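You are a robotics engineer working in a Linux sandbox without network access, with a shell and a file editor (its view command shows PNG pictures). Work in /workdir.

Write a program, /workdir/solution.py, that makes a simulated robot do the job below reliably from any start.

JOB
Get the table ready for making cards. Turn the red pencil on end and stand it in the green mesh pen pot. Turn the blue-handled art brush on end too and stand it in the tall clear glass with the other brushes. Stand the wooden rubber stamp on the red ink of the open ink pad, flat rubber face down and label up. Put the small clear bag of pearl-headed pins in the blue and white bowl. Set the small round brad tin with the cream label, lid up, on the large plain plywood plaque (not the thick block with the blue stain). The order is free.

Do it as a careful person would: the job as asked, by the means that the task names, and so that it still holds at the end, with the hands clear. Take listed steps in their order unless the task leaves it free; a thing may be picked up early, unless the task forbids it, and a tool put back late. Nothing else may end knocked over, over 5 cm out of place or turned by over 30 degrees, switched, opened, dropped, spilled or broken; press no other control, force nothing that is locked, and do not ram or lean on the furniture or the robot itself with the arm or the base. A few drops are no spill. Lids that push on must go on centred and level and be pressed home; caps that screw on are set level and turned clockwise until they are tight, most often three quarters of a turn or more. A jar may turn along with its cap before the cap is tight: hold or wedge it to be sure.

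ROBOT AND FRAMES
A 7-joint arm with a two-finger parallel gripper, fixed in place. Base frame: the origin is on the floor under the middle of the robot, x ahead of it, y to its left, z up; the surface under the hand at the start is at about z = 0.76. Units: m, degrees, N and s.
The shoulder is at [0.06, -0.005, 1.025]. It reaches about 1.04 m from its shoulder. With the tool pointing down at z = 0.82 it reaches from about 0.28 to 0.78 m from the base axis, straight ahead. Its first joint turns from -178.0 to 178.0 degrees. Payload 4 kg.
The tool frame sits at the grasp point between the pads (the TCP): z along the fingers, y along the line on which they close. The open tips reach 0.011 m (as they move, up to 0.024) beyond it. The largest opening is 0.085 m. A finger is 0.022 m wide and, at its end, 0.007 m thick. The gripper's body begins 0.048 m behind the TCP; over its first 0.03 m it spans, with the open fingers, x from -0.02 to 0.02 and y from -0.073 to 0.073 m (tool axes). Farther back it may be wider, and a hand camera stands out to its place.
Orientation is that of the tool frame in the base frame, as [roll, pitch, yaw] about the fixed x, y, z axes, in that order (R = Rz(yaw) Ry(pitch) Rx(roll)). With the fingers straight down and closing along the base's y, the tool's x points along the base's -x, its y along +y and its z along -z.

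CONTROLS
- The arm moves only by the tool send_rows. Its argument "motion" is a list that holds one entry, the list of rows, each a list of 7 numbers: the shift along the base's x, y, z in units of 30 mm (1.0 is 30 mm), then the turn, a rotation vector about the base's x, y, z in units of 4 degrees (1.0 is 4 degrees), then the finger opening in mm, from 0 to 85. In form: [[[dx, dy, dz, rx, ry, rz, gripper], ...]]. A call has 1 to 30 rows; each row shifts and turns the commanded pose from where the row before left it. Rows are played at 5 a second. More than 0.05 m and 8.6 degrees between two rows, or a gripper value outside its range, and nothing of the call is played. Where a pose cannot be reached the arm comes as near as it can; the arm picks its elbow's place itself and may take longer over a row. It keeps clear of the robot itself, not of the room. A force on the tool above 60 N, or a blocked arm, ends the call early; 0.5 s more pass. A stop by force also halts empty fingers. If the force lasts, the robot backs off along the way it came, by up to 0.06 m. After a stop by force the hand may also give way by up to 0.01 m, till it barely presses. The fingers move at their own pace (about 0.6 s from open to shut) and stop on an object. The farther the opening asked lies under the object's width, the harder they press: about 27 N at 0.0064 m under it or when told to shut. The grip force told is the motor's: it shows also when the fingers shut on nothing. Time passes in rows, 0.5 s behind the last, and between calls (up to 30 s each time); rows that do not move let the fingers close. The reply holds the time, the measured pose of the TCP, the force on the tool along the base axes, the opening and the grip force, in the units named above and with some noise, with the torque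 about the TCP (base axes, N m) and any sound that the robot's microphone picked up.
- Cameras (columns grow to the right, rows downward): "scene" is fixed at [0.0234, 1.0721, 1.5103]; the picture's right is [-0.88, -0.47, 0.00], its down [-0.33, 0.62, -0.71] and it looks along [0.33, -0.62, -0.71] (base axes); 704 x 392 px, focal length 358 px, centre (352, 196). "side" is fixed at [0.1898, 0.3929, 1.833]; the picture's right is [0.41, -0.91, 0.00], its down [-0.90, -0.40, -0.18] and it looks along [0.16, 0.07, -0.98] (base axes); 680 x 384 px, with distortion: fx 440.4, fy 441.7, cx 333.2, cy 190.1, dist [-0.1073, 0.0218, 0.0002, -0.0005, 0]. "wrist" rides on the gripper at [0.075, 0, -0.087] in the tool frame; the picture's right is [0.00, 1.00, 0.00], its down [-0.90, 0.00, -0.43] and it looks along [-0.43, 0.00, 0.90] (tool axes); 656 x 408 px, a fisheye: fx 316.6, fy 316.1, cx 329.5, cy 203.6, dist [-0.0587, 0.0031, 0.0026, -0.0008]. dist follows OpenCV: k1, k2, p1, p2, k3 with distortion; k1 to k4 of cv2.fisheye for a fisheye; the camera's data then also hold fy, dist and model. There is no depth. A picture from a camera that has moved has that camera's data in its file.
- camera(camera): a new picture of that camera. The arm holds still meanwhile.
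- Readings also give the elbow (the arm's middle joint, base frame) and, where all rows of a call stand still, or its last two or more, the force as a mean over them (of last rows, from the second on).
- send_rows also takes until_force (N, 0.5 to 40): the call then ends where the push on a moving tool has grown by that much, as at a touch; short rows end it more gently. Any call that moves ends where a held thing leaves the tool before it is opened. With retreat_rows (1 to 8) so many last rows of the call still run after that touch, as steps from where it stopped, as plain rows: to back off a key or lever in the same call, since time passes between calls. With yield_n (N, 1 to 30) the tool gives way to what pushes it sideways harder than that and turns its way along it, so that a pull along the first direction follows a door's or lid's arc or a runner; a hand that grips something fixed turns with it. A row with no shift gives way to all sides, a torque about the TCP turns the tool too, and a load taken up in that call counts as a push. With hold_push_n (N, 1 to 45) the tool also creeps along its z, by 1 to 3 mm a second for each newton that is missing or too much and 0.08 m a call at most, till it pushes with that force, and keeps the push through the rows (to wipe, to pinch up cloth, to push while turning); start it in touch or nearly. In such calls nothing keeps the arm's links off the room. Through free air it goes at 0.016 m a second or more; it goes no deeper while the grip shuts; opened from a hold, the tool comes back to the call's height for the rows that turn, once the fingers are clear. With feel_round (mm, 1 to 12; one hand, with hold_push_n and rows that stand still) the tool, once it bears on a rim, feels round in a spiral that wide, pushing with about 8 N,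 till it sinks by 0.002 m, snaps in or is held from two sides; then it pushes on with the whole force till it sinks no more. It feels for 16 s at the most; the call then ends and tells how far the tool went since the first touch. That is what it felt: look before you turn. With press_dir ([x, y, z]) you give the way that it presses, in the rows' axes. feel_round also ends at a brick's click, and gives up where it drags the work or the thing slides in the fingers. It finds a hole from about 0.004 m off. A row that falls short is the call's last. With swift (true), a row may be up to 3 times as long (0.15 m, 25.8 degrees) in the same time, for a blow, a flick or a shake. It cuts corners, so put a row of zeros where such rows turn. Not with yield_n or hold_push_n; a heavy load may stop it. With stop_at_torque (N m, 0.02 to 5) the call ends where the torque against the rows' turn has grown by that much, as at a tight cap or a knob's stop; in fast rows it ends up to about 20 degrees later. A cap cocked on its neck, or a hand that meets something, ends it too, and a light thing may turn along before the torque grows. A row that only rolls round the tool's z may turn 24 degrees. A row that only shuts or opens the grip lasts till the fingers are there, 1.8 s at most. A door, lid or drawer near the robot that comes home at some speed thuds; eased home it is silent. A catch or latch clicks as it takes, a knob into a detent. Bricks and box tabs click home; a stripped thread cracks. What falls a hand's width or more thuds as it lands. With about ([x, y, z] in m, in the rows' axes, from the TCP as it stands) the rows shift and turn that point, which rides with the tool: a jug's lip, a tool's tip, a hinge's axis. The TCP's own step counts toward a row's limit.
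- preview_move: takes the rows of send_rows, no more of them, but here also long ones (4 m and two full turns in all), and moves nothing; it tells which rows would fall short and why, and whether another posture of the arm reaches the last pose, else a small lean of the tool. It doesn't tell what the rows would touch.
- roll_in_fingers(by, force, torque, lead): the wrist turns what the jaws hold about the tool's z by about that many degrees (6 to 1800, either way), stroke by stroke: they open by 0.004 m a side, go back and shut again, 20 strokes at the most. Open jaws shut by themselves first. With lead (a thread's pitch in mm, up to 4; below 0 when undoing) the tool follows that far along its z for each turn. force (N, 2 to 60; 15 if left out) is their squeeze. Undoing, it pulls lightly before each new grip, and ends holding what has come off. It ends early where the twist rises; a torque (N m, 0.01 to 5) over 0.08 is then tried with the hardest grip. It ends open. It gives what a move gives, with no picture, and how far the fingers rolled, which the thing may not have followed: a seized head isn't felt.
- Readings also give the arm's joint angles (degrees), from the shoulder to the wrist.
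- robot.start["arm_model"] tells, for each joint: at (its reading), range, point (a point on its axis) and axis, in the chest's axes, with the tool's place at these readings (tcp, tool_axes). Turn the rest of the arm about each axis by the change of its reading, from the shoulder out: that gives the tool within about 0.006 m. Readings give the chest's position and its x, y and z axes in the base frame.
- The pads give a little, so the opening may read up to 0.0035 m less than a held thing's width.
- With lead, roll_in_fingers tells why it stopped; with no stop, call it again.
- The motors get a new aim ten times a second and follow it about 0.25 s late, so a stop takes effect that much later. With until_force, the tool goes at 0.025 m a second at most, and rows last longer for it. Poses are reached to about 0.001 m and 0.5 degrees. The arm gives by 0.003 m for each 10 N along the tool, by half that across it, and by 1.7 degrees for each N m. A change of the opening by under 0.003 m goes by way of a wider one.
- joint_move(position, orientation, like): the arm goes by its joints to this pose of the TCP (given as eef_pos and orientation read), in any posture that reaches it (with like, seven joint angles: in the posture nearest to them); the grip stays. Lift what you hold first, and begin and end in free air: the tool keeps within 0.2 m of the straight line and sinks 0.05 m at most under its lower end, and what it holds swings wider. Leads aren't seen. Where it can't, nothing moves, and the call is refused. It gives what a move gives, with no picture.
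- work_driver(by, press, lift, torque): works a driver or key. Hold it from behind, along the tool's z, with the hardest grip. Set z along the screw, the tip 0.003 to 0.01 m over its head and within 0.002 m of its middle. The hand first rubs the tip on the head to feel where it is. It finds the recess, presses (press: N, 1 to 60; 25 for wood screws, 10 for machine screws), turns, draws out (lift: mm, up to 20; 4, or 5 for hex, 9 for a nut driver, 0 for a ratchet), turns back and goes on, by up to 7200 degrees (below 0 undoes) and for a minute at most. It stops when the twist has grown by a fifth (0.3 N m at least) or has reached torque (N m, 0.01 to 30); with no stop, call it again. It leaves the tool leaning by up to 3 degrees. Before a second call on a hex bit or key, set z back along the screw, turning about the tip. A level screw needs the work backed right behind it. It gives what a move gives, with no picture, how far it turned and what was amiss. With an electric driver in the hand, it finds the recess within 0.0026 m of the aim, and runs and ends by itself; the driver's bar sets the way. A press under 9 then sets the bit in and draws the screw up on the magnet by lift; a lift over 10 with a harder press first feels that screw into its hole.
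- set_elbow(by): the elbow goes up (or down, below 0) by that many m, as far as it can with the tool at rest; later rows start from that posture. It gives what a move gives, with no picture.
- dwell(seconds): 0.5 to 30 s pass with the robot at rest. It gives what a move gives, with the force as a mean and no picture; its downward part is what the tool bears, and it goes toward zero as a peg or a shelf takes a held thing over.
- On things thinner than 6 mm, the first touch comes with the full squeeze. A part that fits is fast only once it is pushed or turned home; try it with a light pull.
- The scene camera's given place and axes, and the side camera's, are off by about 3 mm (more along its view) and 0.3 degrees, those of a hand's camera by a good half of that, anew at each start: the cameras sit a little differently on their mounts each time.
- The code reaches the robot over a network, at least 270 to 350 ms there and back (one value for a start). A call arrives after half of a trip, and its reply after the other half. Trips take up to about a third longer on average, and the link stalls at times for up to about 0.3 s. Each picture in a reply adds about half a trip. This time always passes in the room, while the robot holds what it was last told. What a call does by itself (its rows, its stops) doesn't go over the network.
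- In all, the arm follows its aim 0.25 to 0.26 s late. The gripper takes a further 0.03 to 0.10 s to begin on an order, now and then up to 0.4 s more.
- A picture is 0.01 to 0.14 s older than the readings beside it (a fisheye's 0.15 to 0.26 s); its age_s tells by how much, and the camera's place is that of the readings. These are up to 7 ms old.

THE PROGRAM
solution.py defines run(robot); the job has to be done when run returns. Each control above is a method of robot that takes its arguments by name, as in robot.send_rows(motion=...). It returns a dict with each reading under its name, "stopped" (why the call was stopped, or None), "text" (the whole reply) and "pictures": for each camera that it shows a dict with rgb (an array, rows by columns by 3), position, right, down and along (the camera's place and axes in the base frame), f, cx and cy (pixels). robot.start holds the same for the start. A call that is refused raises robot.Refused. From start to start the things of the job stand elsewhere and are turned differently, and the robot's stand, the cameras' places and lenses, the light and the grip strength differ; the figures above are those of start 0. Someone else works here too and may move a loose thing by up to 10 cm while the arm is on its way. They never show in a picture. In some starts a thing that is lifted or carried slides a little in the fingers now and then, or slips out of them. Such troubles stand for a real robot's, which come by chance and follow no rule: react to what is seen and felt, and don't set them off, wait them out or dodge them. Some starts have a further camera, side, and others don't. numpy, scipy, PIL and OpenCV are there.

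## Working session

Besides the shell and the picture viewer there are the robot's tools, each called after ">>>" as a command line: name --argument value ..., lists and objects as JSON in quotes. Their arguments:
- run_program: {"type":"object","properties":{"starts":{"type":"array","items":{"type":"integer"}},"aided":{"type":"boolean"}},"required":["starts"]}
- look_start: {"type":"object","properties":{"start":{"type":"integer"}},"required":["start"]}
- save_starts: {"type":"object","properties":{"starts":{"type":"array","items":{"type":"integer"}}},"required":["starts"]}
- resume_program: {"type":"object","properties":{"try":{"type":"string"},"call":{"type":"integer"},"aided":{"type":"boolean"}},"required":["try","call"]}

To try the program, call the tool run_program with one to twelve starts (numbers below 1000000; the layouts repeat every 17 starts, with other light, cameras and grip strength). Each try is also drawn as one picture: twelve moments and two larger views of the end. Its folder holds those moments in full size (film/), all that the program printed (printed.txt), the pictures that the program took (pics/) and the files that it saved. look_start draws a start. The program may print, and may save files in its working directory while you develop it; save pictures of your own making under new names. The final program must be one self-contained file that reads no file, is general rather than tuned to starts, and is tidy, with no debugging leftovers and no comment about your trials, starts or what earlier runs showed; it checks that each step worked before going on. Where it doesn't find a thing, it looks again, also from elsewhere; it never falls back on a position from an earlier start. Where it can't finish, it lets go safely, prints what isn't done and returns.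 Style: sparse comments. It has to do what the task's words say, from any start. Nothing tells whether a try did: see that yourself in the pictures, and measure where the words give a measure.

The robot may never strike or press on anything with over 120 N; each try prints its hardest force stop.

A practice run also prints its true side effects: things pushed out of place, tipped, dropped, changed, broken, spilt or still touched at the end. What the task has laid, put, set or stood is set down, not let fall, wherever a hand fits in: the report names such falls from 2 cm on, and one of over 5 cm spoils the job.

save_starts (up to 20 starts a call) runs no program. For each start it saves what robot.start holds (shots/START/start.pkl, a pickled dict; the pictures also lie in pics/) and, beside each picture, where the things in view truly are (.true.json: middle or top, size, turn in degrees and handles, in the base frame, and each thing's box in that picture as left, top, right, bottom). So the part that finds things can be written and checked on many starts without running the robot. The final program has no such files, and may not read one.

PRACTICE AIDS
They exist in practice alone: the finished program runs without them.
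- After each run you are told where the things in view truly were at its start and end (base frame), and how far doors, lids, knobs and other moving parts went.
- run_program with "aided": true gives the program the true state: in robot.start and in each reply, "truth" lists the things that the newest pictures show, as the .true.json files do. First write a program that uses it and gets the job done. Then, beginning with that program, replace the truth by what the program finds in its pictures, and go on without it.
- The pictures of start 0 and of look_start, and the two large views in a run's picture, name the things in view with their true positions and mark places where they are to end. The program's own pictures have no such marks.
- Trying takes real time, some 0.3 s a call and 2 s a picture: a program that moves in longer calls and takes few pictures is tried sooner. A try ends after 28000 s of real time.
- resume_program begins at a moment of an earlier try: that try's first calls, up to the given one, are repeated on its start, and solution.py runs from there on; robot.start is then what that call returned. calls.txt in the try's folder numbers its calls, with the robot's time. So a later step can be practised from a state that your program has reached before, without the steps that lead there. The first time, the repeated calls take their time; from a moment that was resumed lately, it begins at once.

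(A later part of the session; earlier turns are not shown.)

>>> run_program --starts '[430,431,432,433,434,435,436,437,438,439,440,441]'

```text
start 430: the program ran to its end; ended at 533 s after 276 calls; force stops 0; side effects: none; picture: runs/036_start430/film.png
truly, at the start (base frame, m): pencil middle [0.241, 0.18, 0.764], turned 57.0 degrees; pen pot middle [0.443, 0.402, 0.809], turned 40.0 degrees; art brush middle [0.354, 0.451, 0.765], turned 98.0 degrees; tall glass middle [0.607, 0.176, 0.835], turned -158.0 degrees; rubber stamp middle [0.498, 0.211, 0.774], turned -78.0 degrees; ink pad top [0.632, 0.314, 0.774], turned -82.0 degrees; bag of pearl pins middle [0.491, 0.559, 0.783], turned -78.0 degrees; cereal bowl middle [0.248, 0.882, 0.79], turned -175.0 degrees; round brad tin middle [0.606, 0.522, 0.769], turned -138.0 degrees; plywood plaque middle [0.271, 0.705, 0.764], turned 124.0 degrees; art brush middle [0.591, 0.163, 0.886], turned -140.0 degrees
truly, at the end (base frame, m): pencil middle [0.455, 0.355, 0.849], turned 86.0 degrees; pen pot middle [0.444, 0.326, 0.809], turned 38.0 degrees; art brush middle [0.604, 0.196, 0.885], turned 102.0 degrees; tall glass middle [0.607, 0.176, 0.835], turned -158.0 degrees; rubber stamp middle [0.633, 0.314, 0.788], turned -81.0 degrees; ink pad top [0.633, 0.313, 0.774], turned -81.0 degrees; bag of pearl pins middle [0.248, 0.882, 0.804], turned -14.0 degrees; cereal bowl middle [0.248, 0.882, 0.79], turned -174.0 degrees; round brad tin middle [0.27, 0.703, 0.778], turned -108.0 degrees; plywood plaque middle [0.271, 0.705, 0.764], turned 124.0 degrees; art brush middle [0.591, 0.163, 0.886], turned -140.0 degrees; art brush middle [0.625, 0.167, 0.884], turned -64.0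 degrees; art brush middle [0.6, 0.155, 0.886], turned -109.0 degrees; ink pad middle [0.668, 0.319, 0.768], turned -81.0 degrees; yarn pompom middle [0.804, 0.522, 0.917], turned -91.0 degrees; single brad card middle [0.703, 0.518, 0.762], turned -81.0 degrees
truly, parts that move: charm organiser right clip turns from 0 (shut) to 100 (open) degrees: -0 at the start, -0 to -0 on the way, -0 at the end; charm organiser left clip turns from 0 (shut) to 100 (open) degrees: -0 at the start, -0 to -0 on the way, -0 at the end; right chest handle turns from -50 (shut) to 78 (open) degrees: 70 at the start, 70 to 70 on the way, 70 at the end
brush: things have been moved
All five things are in their places.

start 431: the program ran to its end; ended at 478 s after 249 calls; force stops 0; side effects: none; picture: runs/036_start431/film.png
truly, at the start (base frame, m): pencil middle [0.216, 0.191, 0.764], turned 85.0 degrees; pen pot middle [0.47, 0.41, 0.809], turned -90.0 degrees; art brush middle [0.29, 0.389, 0.765], turned 13.0 degrees; tall glass middle [0.655, 0.153, 0.835], turned -161.0 degrees; rubber stamp middle [0.443, 0.312, 0.774], turned 63.0 degrees; ink pad top [0.618, 0.271, 0.774], turned -41.0 degrees; bag of pearl pins middle [0.441, 0.561, 0.783], turned 144.0 degrees; cereal bowl middle [0.368, 0.838, 0.79], turned -48.0 degrees; round brad tin middle [0.606, 0.522, 0.769], turned -138.0 degrees; plywood plaque middle [0.229, 0.532, 0.764], turned 103.0 degrees
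truly, at the end (base frame, m): pencil middle [0.486, 0.436, 0.848], turned 70.0 degrees; pen pot middle [0.47, 0.41, 0.809], turned -90.0 degrees; art brush middle [0.656, 0.174, 0.886], turned 87.0 degrees; tall glass middle [0.655, 0.153, 0.835], turned -161.0 degrees; rubber stamp middle [0.619, 0.269, 0.788], turned -41.0 degrees; ink pad top [0.619, 0.272, 0.774], turned -41.0 degrees; bag of pearl pins middle [0.368, 0.839, 0.804], turned 158.0 degrees; cereal bowl middle [0.368, 0.837, 0.79], turned -48.0 degrees; round brad tin middle [0.23, 0.531, 0.778], turned -109.0 degrees; plywood plaque middle [0.229, 0.532, 0.764], turned 103.0 degrees; art brush middle [0.638, 0.14, 0.886], turned -143.0 degrees; art brush middle [0.647, 0.133, 0.886], turned -112.0 degrees; art brush middle [0.673, 0.143, 0.884], turned -67.0 degrees; ink pad middle [0.643, 0.299, 0.768], turned -41.0 degrees; grey mount board middle [0.595, 0.05, 0.761], turned -97.0 degrees; leather offcut middle [0.701, 0.079, 0.761], turned -70.0 degrees
truly, parts that move: charm organiser left clip turns from 0 (shut) to 100 (open) degrees: -0 at the start, -0 to -0 on the way, -0 at the end; charm organiser right clip turns from 0 (shut) to 100 (open) degrees: -0 at the start, -0 to -0 on the way, -0 at the end
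All five things are in their places.

start 432: the program ran to its end; ended at 442 s after 242 calls; force stops 0; side effects: none; picture: runs/036_start432/film.png
truly, at the start (base frame, m): pencil middle [0.36, 0.457, 0.764], turned 172.0 degrees; pen pot middle [0.533, 0.357, 0.809], turned -119.0 degrees; art brush middle [0.388, 0.192, 0.765], turned 120.0 degrees; tall glass middle [0.706, 0.161, 0.835], turned -64.0 degrees; rubber stamp middle [0.506, 0.224, 0.774], turned -159.0 degrees; ink pad top [0.805, 0.397, 0.774], turned -170.0 degrees; bag of pearl pins middle [0.458, 0.533, 0.783], turned -124.0 degrees; cereal bowl middle [0.297, 0.866, 0.79], turned 87.0 degrees; round brad tin middle [0.656, 0.522, 0.769], turned -138.0 degrees; plywood plaque middle [0.441, 0.674, 0.764], turned 65.0 degrees
truly, at the end (base frame, m): pencil middle [0.559, 0.373, 0.849], turned 34.0 degrees; pen pot middle [0.533, 0.357, 0.809], turned -119.0 degrees; art brush middle [0.685, 0.16, 0.885], turned 175.0 degrees; tall glass middle [0.706, 0.161, 0.835], turned -64.0 degrees; rubber stamp middle [0.806, 0.398, 0.788], turned -171.0 degrees; ink pad top [0.805, 0.397, 0.774], turned -170.0 degrees; bag of pearl pins middle [0.3, 0.864, 0.804], turned -25.0 degrees; cereal bowl middle [0.297, 0.866, 0.79], turned 87.0 degrees; round brad tin middle [0.442, 0.673, 0.778], turned -119.0 degrees; plywood plaque middle [0.441, 0.674, 0.764], turned 65.0 degrees; yarn pompom middle [0.854, 0.522, 0.917], turned -91.0 degrees; ink pad middle [0.811, 0.361, 0.768], turned -170.0 degrees; art brush middle [0.713, 0.179, 0.884], turned 30.0 degrees; right chest handle middle [0.905, 0.5, 0.895], turned to 70.0 degrees (shut -50.0, open 78.0); art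 brush middle [0.727, 0.155, 0.886], turned -15.0 degrees; right chest buckle middle [0.833, 0.532, 0.812], turned to 22.0 degrees (shut 170.0, open 0.0)
truly, parts that move: right chest buckle turns from 170 (shut) to 0 (open) degrees: 22 at the start, 22 to 22 on the way, 22 at the end; right chest handle turns from -50 (shut) to 78 (open) degrees: 70 at the start, 70 to 70 on the way, 70 at the end; charm organiser right clip turns from 0 (shut) to 100 (open) degrees: -0 at the start, -0 to -0 on the way, -0 at the end; charm organiser left clip turns from 0 (shut) to 100 (open) degrees: -0 at the start, -0 to -0 on the way, -0 at the end
All five things are in their places.

start 433: the program ran to its end; ended at 521 s after 258 calls; force stops 0; side effects: none; picture: runs/036_start433/film.png
truly, at the start (base frame, m): pencil middle [0.296, 0.193, 0.764], turned -117.0 degrees; pen pot middle [0.493, 0.244, 0.809], turned 91.0 degrees; art brush middle [0.394, 0.212, 0.765], turned -97.0 degrees; tall glass middle [0.619, 0.107, 0.835], turned 105.0 degrees; rubber stamp middle [0.479, 0.105, 0.774], turned 94.0 degrees; ink pad top [0.649, 0.222, 0.774], turned -94.0 degrees; bag of pearl pins middle [0.599, 0.368, 0.783], turned 159.0 degrees; cereal bowl middle [0.26, 0.756, 0.79], turned 147.0 degrees; round brad tin middle [0.606, 0.472, 0.769], turned -138.0 degrees; plywood plaque middle [0.275, 0.505, 0.764], turned -170.0 degrees
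truly, at the end (base frame, m): pencil middle [0.509, 0.271, 0.849], turned -114.0 degrees; pen pot middle [0.493, 0.244, 0.809], turned 91.0 degrees; art brush middle [0.633, 0.094, 0.885], turned -48.0 degrees; tall glass middle [0.619, 0.107, 0.835], turned 105.0 degrees; rubber stamp middle [0.644, 0.22, 0.788], turned -88.0 degrees; ink pad top [0.649, 0.221, 0.774], turned -94.0 degrees; bag of pearl pins middle [0.261, 0.757, 0.804], turned 164.0 degrees; cereal bowl middle [0.26, 0.756, 0.79], turned 147.0 degrees; round brad tin middle [0.276, 0.504, 0.778], turned -112.0 degrees; plywood plaque middle [0.275, 0.505, 0.764], turned -170.0 degrees; art brush middle [0.608, 0.125, 0.886], turned 123.0 degrees; art brush middle [0.6, 0.116, 0.886], turned 154.0 degrees; art brush middle [0.608, 0.09, 0.884], turned -161.0 degrees; ink pad middle [0.685, 0.219, 0.768], turned -94.0 degrees; mount board gift tag middle [0.78, 0.12, 0.761], turned -62.0 degrees; leather offcut middle [0.701, 0.029, 0.761], turned -70.0 degrees
truly, parts that move: right chest buckle turns from 170 (shut) to 0 (open) degrees: 22 at the start, 22 to 22 on the way, 22 at the end; charm organiser right clip turns from 0 (shut) to 100 (open) degrees: -0 at the start, -0 to -0 on the way, -0 at the end; charm organiser left clip turns from 0 (shut) to 100 (open) degrees: -0 at the start, -0 to -0 on the way, -0 at the end
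pencil: a move was stopped (stopped in row 3: the held thing left the tool; the commanded pose is now the measured one)
All five things are in their places.

start 434: the program ran to its end; ended at 554 s after 272 calls; force stops 0; side effects: none; picture: runs/036_start434/film.png
truly, at the start (base frame, m): pencil middle [0.285, 0.442, 0.764], turned 152.0 degrees; pen pot middle [0.579, 0.441, 0.809], turned 169.0 degrees; art brush middle [0.458, 0.313, 0.765], turned 83.0 degrees; tall glass middle [0.725, 0.232, 0.835], turned -129.0 degrees; rubber stamp middle [0.527, 0.26, 0.774], turned -150.0 degrees; ink pad top [0.831, 0.347, 0.774], turned 91.0 degrees; bag of pearl pins middle [0.459, 0.629, 0.783], turned 33.0 degrees; cereal bowl middle [0.339, 0.78, 0.79], turned -17.0 degrees; round brad tin middle [0.656, 0.572, 0.769], turned -138.0 degrees; plywood plaque middle [0.3, 0.594, 0.764], turned 36.0 degrees
truly, at the end (base frame, m): pencil middle [0.691, 0.454, 0.85], turned -150.0 degrees; pen pot middle [0.666, 0.435, 0.809], turned 169.0 degrees; art brush middle [0.709, 0.245, 0.885], turned 132.0 degrees; tall glass middle [0.725, 0.232, 0.835], turned -129.0 degrees; rubber stamp middle [0.831, 0.345, 0.788], turned 78.0 degrees; ink pad top [0.832, 0.348, 0.774], turned 90.0 degrees; bag of pearl pins middle [0.339, 0.781, 0.804], turned -24.0 degrees; cereal bowl middle [0.339, 0.78, 0.79], turned -17.0 degrees; round brad tin middle [0.3, 0.592, 0.778], turned -114.0 degrees; plywood plaque middle [0.3, 0.594, 0.764], turned 36.0 degrees; art brush middle [0.745, 0.233, 0.884], turned -35.0 degrees; art brush middle [0.729, 0.211, 0.886], turned -80.0 degrees; art brush middle [0.717, 0.212, 0.886], turned -111.0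 degrees; ink pad middle [0.796, 0.347, 0.768], turned 90.0 degrees; mount board gift tag middle [0.83, 0.22, 0.761], turned -62.0 degrees; leather tag middle [0.9, 0.255, 0.761], turned -12.0 degrees
truly, parts that move: charm organiser right clip turns from 0 (shut) to 100 (open) degrees: -0 at the start, -0 to -0 on the way, -0 at the end; right chest handle turns from -50 (shut) to 78 (open) degrees: 70 at the start, 70 to 70 on the way, 70 at the end; right chest buckle turns from 170 (shut) to 0 (open) degrees: 22 at the start, 22 to 22 on the way, 22 at the end
pencil: things have been moved
pencil: things have been moved
All five things are in their places.

start 435: the program ran to its end; ended at 693 s after 351 calls; force stops 0; side effects: none; picture: runs/036_start435/film.png
truly, at the start (base frame, m): pencil middle [0.218, 0.503, 0.764], turned -97.0 degrees; pen pot middle [0.536, 0.444, 0.809], turned 103.0 degrees; art brush middle [0.328, 0.384, 0.765], turned 72.0 degrees; tall glass middle [0.656, 0.259, 0.835], turned -127.0 degrees; rubber stamp middle [0.523, 0.34, 0.774], turned -76.0 degrees; ink pad top [0.673, 0.426, 0.774], turned -87.0 degrees; bag of pearl pins middle [0.43, 0.464, 0.783], turned -58.0 degrees; cereal bowl middle [0.3, 0.799, 0.79], turned 94.0 degrees; round brad tin middle [0.606, 0.572, 0.769], turned -138.0 degrees; plywood plaque middle [0.379, 0.639, 0.764], turned 9.0 degrees; art brush middle [0.649, 0.239, 0.886], turned -109.0 degrees; art brush middle [0.661, 0.238, 0.886], turned -78.0 degrees; cream mount board middle [0.5, 0.1, 0.761], turned -81.0 degrees; art brush middle [0.676, 0.261, 0.884], turned -33.0 degrees
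truly, at the end (base frame, m): pencil middle [0.56, 0.466, 0.85], turned 36.0 degrees; pen pot middle [0.536, 0.444, 0.809], turned 103.0 degrees; art brush middle [0.644, 0.276, 0.885], turned 123.0 degrees; tall glass middle [0.656, 0.259, 0.835], turned -127.0 degrees; rubber stamp middle [0.673, 0.427, 0.788], turned -88.0 degrees; ink pad top [0.673, 0.426, 0.774], turned -87.0 degrees; bag of pearl pins middle [0.299, 0.799, 0.804], turned -17.0 degrees; cereal bowl middle [0.3, 0.799, 0.79], turned 94.0 degrees; round brad tin middle [0.377, 0.639, 0.778], turned -120.0 degrees; plywood plaque middle [0.379, 0.639, 0.764], turned 9.0 degrees; art brush middle [0.676, 0.261, 0.884], turned -33.0 degrees; ink pad middle [0.709, 0.428, 0.768], turned -87.0 degrees; art brush middle [0.649, 0.239, 0.886], turned -109.0 degrees; art brush middle [0.661, 0.238, 0.886], turned -78.0 degrees; yarn pompom middle [0.803, 0.572, 0.917], turned -91.0 degrees; single brad card middle [0.703, 0.568, 0.762], turned -81.0 degrees
truly, parts that move: charm organiser right clip turns from 0 (shut) to 100 (open) degrees: -0 at the start, -0 to -0 on the way, -0 at the end
brush: a move was stopped (the held thing left the tool; the commanded pose is now the measured one)
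All five things are in their places.

start 436: the program ran to its end; ended at 675 s after 322 calls; force stops 0; side effects: none; picture: runs/036_start436/film.png
truly, at the start (base frame, m): pencil middle [0.293, 0.147, 0.764], turned -3.0 degrees; pen pot middle [0.52, 0.41, 0.809], turned -90.0 degrees; art brush middle [0.349, 0.281, 0.765], turned -80.0 degrees; tall glass middle [0.605, 0.18, 0.835], turned 64.0 degrees; rubber stamp middle [0.493, 0.264, 0.774], turned 38.0 degrees; ink pad top [0.713, 0.334, 0.774], turned 88.0 degrees; bag of pearl pins middle [0.48, 0.505, 0.783], turned 108.0 degrees; cereal bowl middle [0.332, 0.766, 0.79], turned 73.0 degrees; round brad tin middle [0.656, 0.522, 0.769], turned -138.0 degrees; plywood plaque middle [0.306, 0.524, 0.764], turned -122.0 degrees
truly, at the end (base frame, m): pencil middle [0.546, 0.427, 0.849], turned -150.0 degrees; pen pot middle [0.52, 0.41, 0.809], turned -90.0 degrees; art brush middle [0.618, 0.163, 0.886], turned -53.0 degrees; tall glass middle [0.605, 0.18, 0.835], turned 64.0 degrees; rubber stamp middle [0.715, 0.332, 0.788], turned 89.0 degrees; ink pad top [0.713, 0.334, 0.774], turned 88.0 degrees; bag of pearl pins middle [0.332, 0.767, 0.804], turned 159.0 degrees; cereal bowl middle [0.332, 0.766, 0.79], turned 74.0 degrees; round brad tin middle [0.306, 0.523, 0.778], turned -114.0 degrees; plywood plaque middle [0.306, 0.524, 0.764], turned -122.0 degrees; art brush middle [0.608, 0.201, 0.886], turned 82.0 degrees; art brush middle [0.596, 0.2, 0.886], turned 113.0 degrees; art brush middle [0.586, 0.174, 0.884], turned 158.0 degrees; ink pad middle [0.677, 0.335, 0.768], turned 88.0 degrees; yarn pompom middle [0.854, 0.522, 0.917], turned -91.0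 degrees; mount board gift tag middle [0.83, 0.17, 0.761], turned -62.0 degrees
truly, parts that move: charm organiser right clip turns from 0 (shut) to 100 (open) degrees: -0 at the start, -0 to -0 on the way, -0 at the end
stamp: the stamp is not seen where it was
stamp: a move was stopped (stopped in row 1: the held thing left the tool; the commanded pose is now the measured one)
All five things are in their places.

start 437: the program ran to its end; ended at 463 s after 247 calls; force stops 0; side effects: none; picture: runs/036_start437/film.png
truly, at the start (base frame, m): pencil middle [0.278, 0.171, 0.764], turned -106.0 degrees; pen pot middle [0.535, 0.406, 0.809], turned 162.0 degrees; art brush middle [0.467, 0.295, 0.765], turned 3.0 degrees; tall glass middle [0.677, 0.106, 0.835], turned 180.0 degrees; rubber stamp middle [0.556, 0.191, 0.774], turned 50.0 degrees; ink pad top [0.804, 0.25, 0.774], turned -12.0 degrees; bag of pearl pins middle [0.516, 0.612, 0.783], turned 130.0 degrees; cereal bowl middle [0.319, 0.619, 0.79], turned -19.0 degrees; round brad tin middle [0.656, 0.472, 0.769], turned -138.0 degrees; plywood plaque middle [0.423, 0.458, 0.764], turned 99.0 degrees
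truly, at the end (base frame, m): pencil middle [0.56, 0.425, 0.849], turned -147.0 degrees; pen pot middle [0.535, 0.406, 0.809], turned 162.0 degrees; art brush middle [0.684, 0.126, 0.886], turned 61.0 degrees; tall glass middle [0.677, 0.106, 0.835], turned 180.0 degrees; rubber stamp middle [0.803, 0.247, 0.788], turned -11.0 degrees; ink pad top [0.803, 0.25, 0.774], turned -12.0 degrees; bag of pearl pins middle [0.321, 0.619, 0.804], turned 158.0 degrees; cereal bowl middle [0.319, 0.619, 0.79], turned -19.0 degrees; round brad tin middle [0.423, 0.456, 0.778], turned -139.0 degrees; plywood plaque middle [0.423, 0.458, 0.764], turned 99.0 degrees; art brush middle [0.69, 0.091, 0.884], turned -86.0 degrees; art brush middle [0.657, 0.1, 0.886], turned -162.0 degrees; art brush middle [0.663, 0.089, 0.886], turned -131.0 degrees; ink pad middle [0.81, 0.286, 0.768], turned -12.0 degrees; mount board gift tag middle [0.83, 0.12, 0.761], turned -62.0 degrees; yarn pompom middle [0.854, 0.472, 0.917], turned -91.0 degrees
truly, parts that move: charm organiser right clip turns from 0 (shut) to 100 (open) degrees: -0 at the start, -0 to -0 on the way, -0 at the end
All five things are in their places.

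start 438: the program ran to its end; ended at 483 s after 252 calls; force stops 0; side effects: none; picture: runs/036_start438/film.png
truly, at the start (base frame, m): pencil middle [0.247, 0.327, 0.764], turned -82.0 degrees; pen pot middle [0.506, 0.34, 0.809], turned 60.0 degrees; art brush middle [0.389, 0.229, 0.765], turned 89.0 degrees; tall glass middle [0.46, 0.112, 0.835], turned -7.0 degrees; rubber stamp middle [0.568, 0.175, 0.774], turned -180.0 degrees; ink pad top [0.711, 0.25, 0.774], turned -33.0 degrees; bag of pearl pins middle [0.431, 0.507, 0.783], turned 27.0 degrees; cereal bowl middle [0.335, 0.666, 0.79], turned 62.0 degrees; round brad tin middle [0.606, 0.472, 0.769], turned -138.0 degrees; plywood plaque middle [0.303, 0.478, 0.764], turned -177.0 degrees
truly, at the end (base frame, m): pencil middle [0.536, 0.348, 0.849], turned -173.0 degrees; pen pot middle [0.506, 0.34, 0.809], turned 60.0 degrees; art brush middle [0.45, 0.094, 0.885], turned -117.0 degrees; tall glass middle [0.46, 0.112, 0.835], turned -7.0 degrees; rubber stamp middle [0.712, 0.248, 0.788], turned -33.0 degrees; ink pad top [0.711, 0.25, 0.774], turned -33.0 degrees; bag of pearl pins middle [0.335, 0.667, 0.804], turned -31.0 degrees; cereal bowl middle [0.335, 0.666, 0.79], turned 63.0 degrees; round brad tin middle [0.304, 0.477, 0.778], turned -116.0 degrees; plywood plaque middle [0.303, 0.478, 0.764], turned -177.0 degrees; ink pad middle [0.73, 0.28, 0.768], turned -33.0 degrees; art brush middle [0.476, 0.126, 0.886], turned 42.0 degrees; art brush middle [0.481, 0.116, 0.886], turned 11.0 degrees; art brush middle [0.448, 0.128, 0.884], turned 87.0 degrees; mount board gift tag middle [0.78, 0.12, 0.761], turned -62.0 degrees; leather offcut middle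 [0.701, 0.029, 0.761], turned -70.0 degrees
truly, parts that move: right chest handle turns from -50 (shut) to 78 (open) degrees: 70 at the start, 70 to 70 on the way, 70 at the end; charm organiser right clip turns from 0 (shut) to 100 (open) degrees: -0 at the start, -0 to -0 on the way, -0 at the end
All five things are in their places.

start 439: the program ran to its end; ended at 474 s after 255 calls; force stops 0; side effects: none; picture: runs/036_start439/film.png
truly, at the start (base frame, m): pencil middle [0.25, 0.199, 0.764], turned 72.0 degrees; pen pot middle [0.479, 0.433, 0.809], turned 147.0 degrees; art brush middle [0.257, 0.388, 0.765], turned -33.0 degrees; tall glass middle [0.556, 0.179, 0.835], turned 67.0 degrees; rubber stamp middle [0.5, 0.324, 0.774], turned 33.0 degrees; ink pad top [0.673, 0.366, 0.774], turned 73.0 degrees; bag of pearl pins middle [0.482, 0.608, 0.783], turned 173.0 degrees; cereal bowl middle [0.296, 0.767, 0.79], turned -168.0 degrees; round brad tin middle [0.606, 0.522, 0.769], turned -138.0 degrees; plywood plaque middle [0.272, 0.565, 0.764], turned 94.0 degrees; art brush middle [0.546, 0.198, 0.886], turned 116.0 degrees; art brush middle [0.537, 0.172, 0.884], turned 162.0 degrees; art brush middle [0.558, 0.2, 0.886], turned 85.0 degrees
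truly, at the end (base frame, m): pencil middle [0.5, 0.456, 0.849], turned 46.0 degrees; pen pot middle [0.479, 0.433, 0.809], turned 147.0 degrees; art brush middle [0.566, 0.16, 0.885], turned -71.0 degrees; tall glass middle [0.556, 0.179, 0.835], turned 67.0 degrees; rubber stamp middle [0.675, 0.366, 0.788], turned 72.0 degrees; ink pad top [0.673, 0.366, 0.774], turned 73.0 degrees; bag of pearl pins middle [0.297, 0.768, 0.804], turned 160.0 degrees; cereal bowl middle [0.296, 0.767, 0.79], turned -168.0 degrees; round brad tin middle [0.273, 0.564, 0.778], turned -113.0 degrees; plywood plaque middle [0.272, 0.565, 0.764], turned 94.0 degrees; art brush middle [0.558, 0.2, 0.886], turned 85.0 degrees; art brush middle [0.546, 0.198, 0.886], turned 116.0 degrees; art brush middle [0.537, 0.172, 0.884], turned 162.0 degrees; ink pad middle [0.638, 0.377, 0.768], turned 73.0 degrees; yarn pompom middle [0.804, 0.522, 0.917], turned -91.0 degrees; single brad card middle [0.703, 0.518, 0.762], turned -81.0 degrees
truly, parts that move: charm organiser right clip turns from 0 (shut) to 100 (open) degrees: -0 at the start, -0 to -0 on the way, -0 at the end
All five things are in their places.

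start 440: the program ran to its end; ended at 627 s after 311 calls; force stops 0; side effects: none; picture: runs/036_start440/film.png
truly, at the start (base frame, m): pencil middle [0.448, 0.346, 0.764], turned -140.0 degrees; pen pot middle [0.618, 0.176, 0.809], turned -164.0 degrees; art brush middle [0.524, 0.008, 0.765], turned 96.0 degrees; tall glass middle [0.704, -0.04, 0.835], turned 85.0 degrees; rubber stamp middle [0.657, 0.079, 0.774], turned -95.0 degrees; ink pad top [0.831, 0.131, 0.774], turned -13.0 degrees; bag of pearl pins middle [0.481, 0.465, 0.783], turned 103.0 degrees; cereal bowl middle [0.411, 0.708, 0.79], turned 133.0 degrees; round brad tin middle [0.706, 0.321, 0.769], turned -138.0 degrees; plywood plaque middle [0.482, 0.183, 0.764], turned -4.0 degrees; art brush middle [0.688, -0.052, 0.884], turned 179.0 degrees; art brush middle [0.689, -0.025, 0.886], turned 134.0 degrees; art brush middle [0.7, -0.02, 0.886], turned 103.0 degrees
truly, at the end (base frame, m): pencil middle [0.647, 0.187, 0.849], turned 23.0 degrees; pen pot middle [0.618, 0.176, 0.809], turned -164.0 degrees; art brush middle [0.72, -0.054, 0.886], turned -25.0 degrees; tall glass middle [0.704, -0.04, 0.835], turned 85.0 degrees; rubber stamp middle [0.832, 0.131, 0.788], turned 167.0 degrees; ink pad top [0.832, 0.131, 0.774], turned -13.0 degrees; bag of pearl pins middle [0.411, 0.708, 0.804], turned -30.0 degrees; cereal bowl middle [0.411, 0.707, 0.79], turned 132.0 degrees; round brad tin middle [0.483, 0.181, 0.778], turned -141.0 degrees; plywood plaque middle [0.482, 0.183, 0.764], turned -4.0 degrees; art brush middle [0.7, -0.02, 0.886], turned 103.0 degrees; art brush middle [0.689, -0.025, 0.886], turned 134.0 degrees; art brush middle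 [0.688, -0.052, 0.884], turned 177.0 degrees; ink pad middle [0.84, 0.166, 0.768], turned -13.0 degrees; yarn pompom middle [0.904, 0.321, 0.917], turned -91.0 degrees; right chest handle middle [0.955, 0.3, 0.895], turned to 70.0 degrees (shut -50.0, open 78.0)
truly, parts that move: right chest buckle turns from 170 (shut) to 0 (open) degrees: 22 at the start, 22 to 22 on the way, 22 at the end; right chest handle turns from -50 (shut) to 78 (open) degrees: 70 at the start, 70 to 70 on the way, 70 at the end; charm organiser right clip turns from 0 (shut) to 100 (open) degrees: -0 at the start, -0 to -0 on the way, -0 at the end; charm organiser left clip turns from 0 (shut) to 100 (open) degrees: -0 at the start, -0 to -0 on the way, -0 at the end
All five things are in their places.

start 441: the program ran to its end; ended at 638 s after 308 calls; force stops 0; side effects: none; picture: runs/036_start441/film.png
truly, at the start (base frame, m): pencil middle [0.301, 0.162, 0.764], turned -99.0 degrees; pen pot middle [0.542, 0.138, 0.809], turned -8.0 degrees; art brush middle [0.34, -0.028, 0.765], turned -169.0 degrees; tall glass middle [0.571, -0.084, 0.835], turned 127.0 degrees; rubber stamp middle [0.562, 0.018, 0.774], turned -49.0 degrees; ink pad top [0.807, 0.076, 0.774], turned 20.0 degrees; bag of pearl pins middle [0.455, 0.268, 0.783], turned -48.0 degrees; cereal bowl middle [0.458, 0.699, 0.79], turned -38.0 degrees; round brad tin middle [0.656, 0.272, 0.769], turned -138.0 degrees; plywood plaque middle [0.331, 0.499, 0.764], turned -9.0 degrees; art brush middle [0.549, -0.083, 0.886], turned 176.0 degrees; art brush middle [0.554, -0.072, 0.886], turned 145.0 degrees; art brush middle [0.567, -0.104, 0.884], turned -139.0 degrees
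truly, at the end (base frame, m): pencil middle [0.574, 0.134, 0.85], turned 174.0 degrees; pen pot middle [0.542, 0.138, 0.809], turned -8.0 degrees; art brush middle [0.59, -0.074, 0.885], turned 24.0 degrees; tall glass middle [0.571, -0.084, 0.835], turned 127.0 degrees; rubber stamp middle [0.807, 0.076, 0.788], turned 21.0 degrees; ink pad top [0.807, 0.076, 0.774], turned 20.0 degrees; bag of pearl pins middle [0.459, 0.699, 0.804], turned -32.0 degrees; cereal bowl middle [0.458, 0.699, 0.79], turned -38.0 degrees; round brad tin middle [0.33, 0.5, 0.778], turned -101.0 degrees; plywood plaque middle [0.331, 0.499, 0.764], turned -9.0 degrees; ink pad middle [0.794, 0.11, 0.768], turned 20.0 degrees; yarn pompom middle [0.854, 0.272, 0.917], turned -91.0 degrees; right chest handle middle [0.905, 0.25, 0.895], turned to 70.0 degrees (shut -50.0, open 78.0); art brush middle [0.554, -0.072, 0.886], turned 145.0 degrees; art brush middle [0.549, -0.083, 0.886], turned 176.0 degrees; art brush middle [0.567, -0.104, 0.884], turned -139.0 degrees
truly, parts that move: charm organiser right clip turns from 0 (shut) to 100 (open) degrees: -0 at the start, -0 to -0 on the way, -0 at the end; charm organiser left clip turns from 0 (shut) to 100 (open) degrees: -0 at the start, -0 to -0 on the way, -0 at the end; right chest handle turns from -50 (shut) to 78 (open) degrees: 70 at the start, 70 to 70 on the way, 70 at the end; right chest buckle turns from 170 (shut) to 0 (open) degrees: 22 at the start, 22 to 22 on the way, 22 at the end; charm organiser lid turns from 0 (shut) to 165 (open) degrees: -0 at the start, -0 to -0 on the way, -0 at the end
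All five things are in their places.
```

```bash
cd /workdir && cat endpics.py && python3 endpics.py 036
```

```text
import sys,glob
from PIL import Image,ImageDraw
ds=sorted(glob.glob(f'runs/{sys.argv[1]}_start*'))
W=Image.new('RGB',(4*400,((len(ds)+3)//4)*250))
for i,d in enumerate(ds):
    im=Image.open(d+'/film.png').convert('RGB'); w,h=im.size
    c=im.crop((w//2,600,w,h)).resize((400,250)); ImageDraw.Draw(c).text((3,3),d[-3:],fill='white'); W.paste(c,((i%4)*400,(i//4)*250))
W.save('v/ends.png')
```

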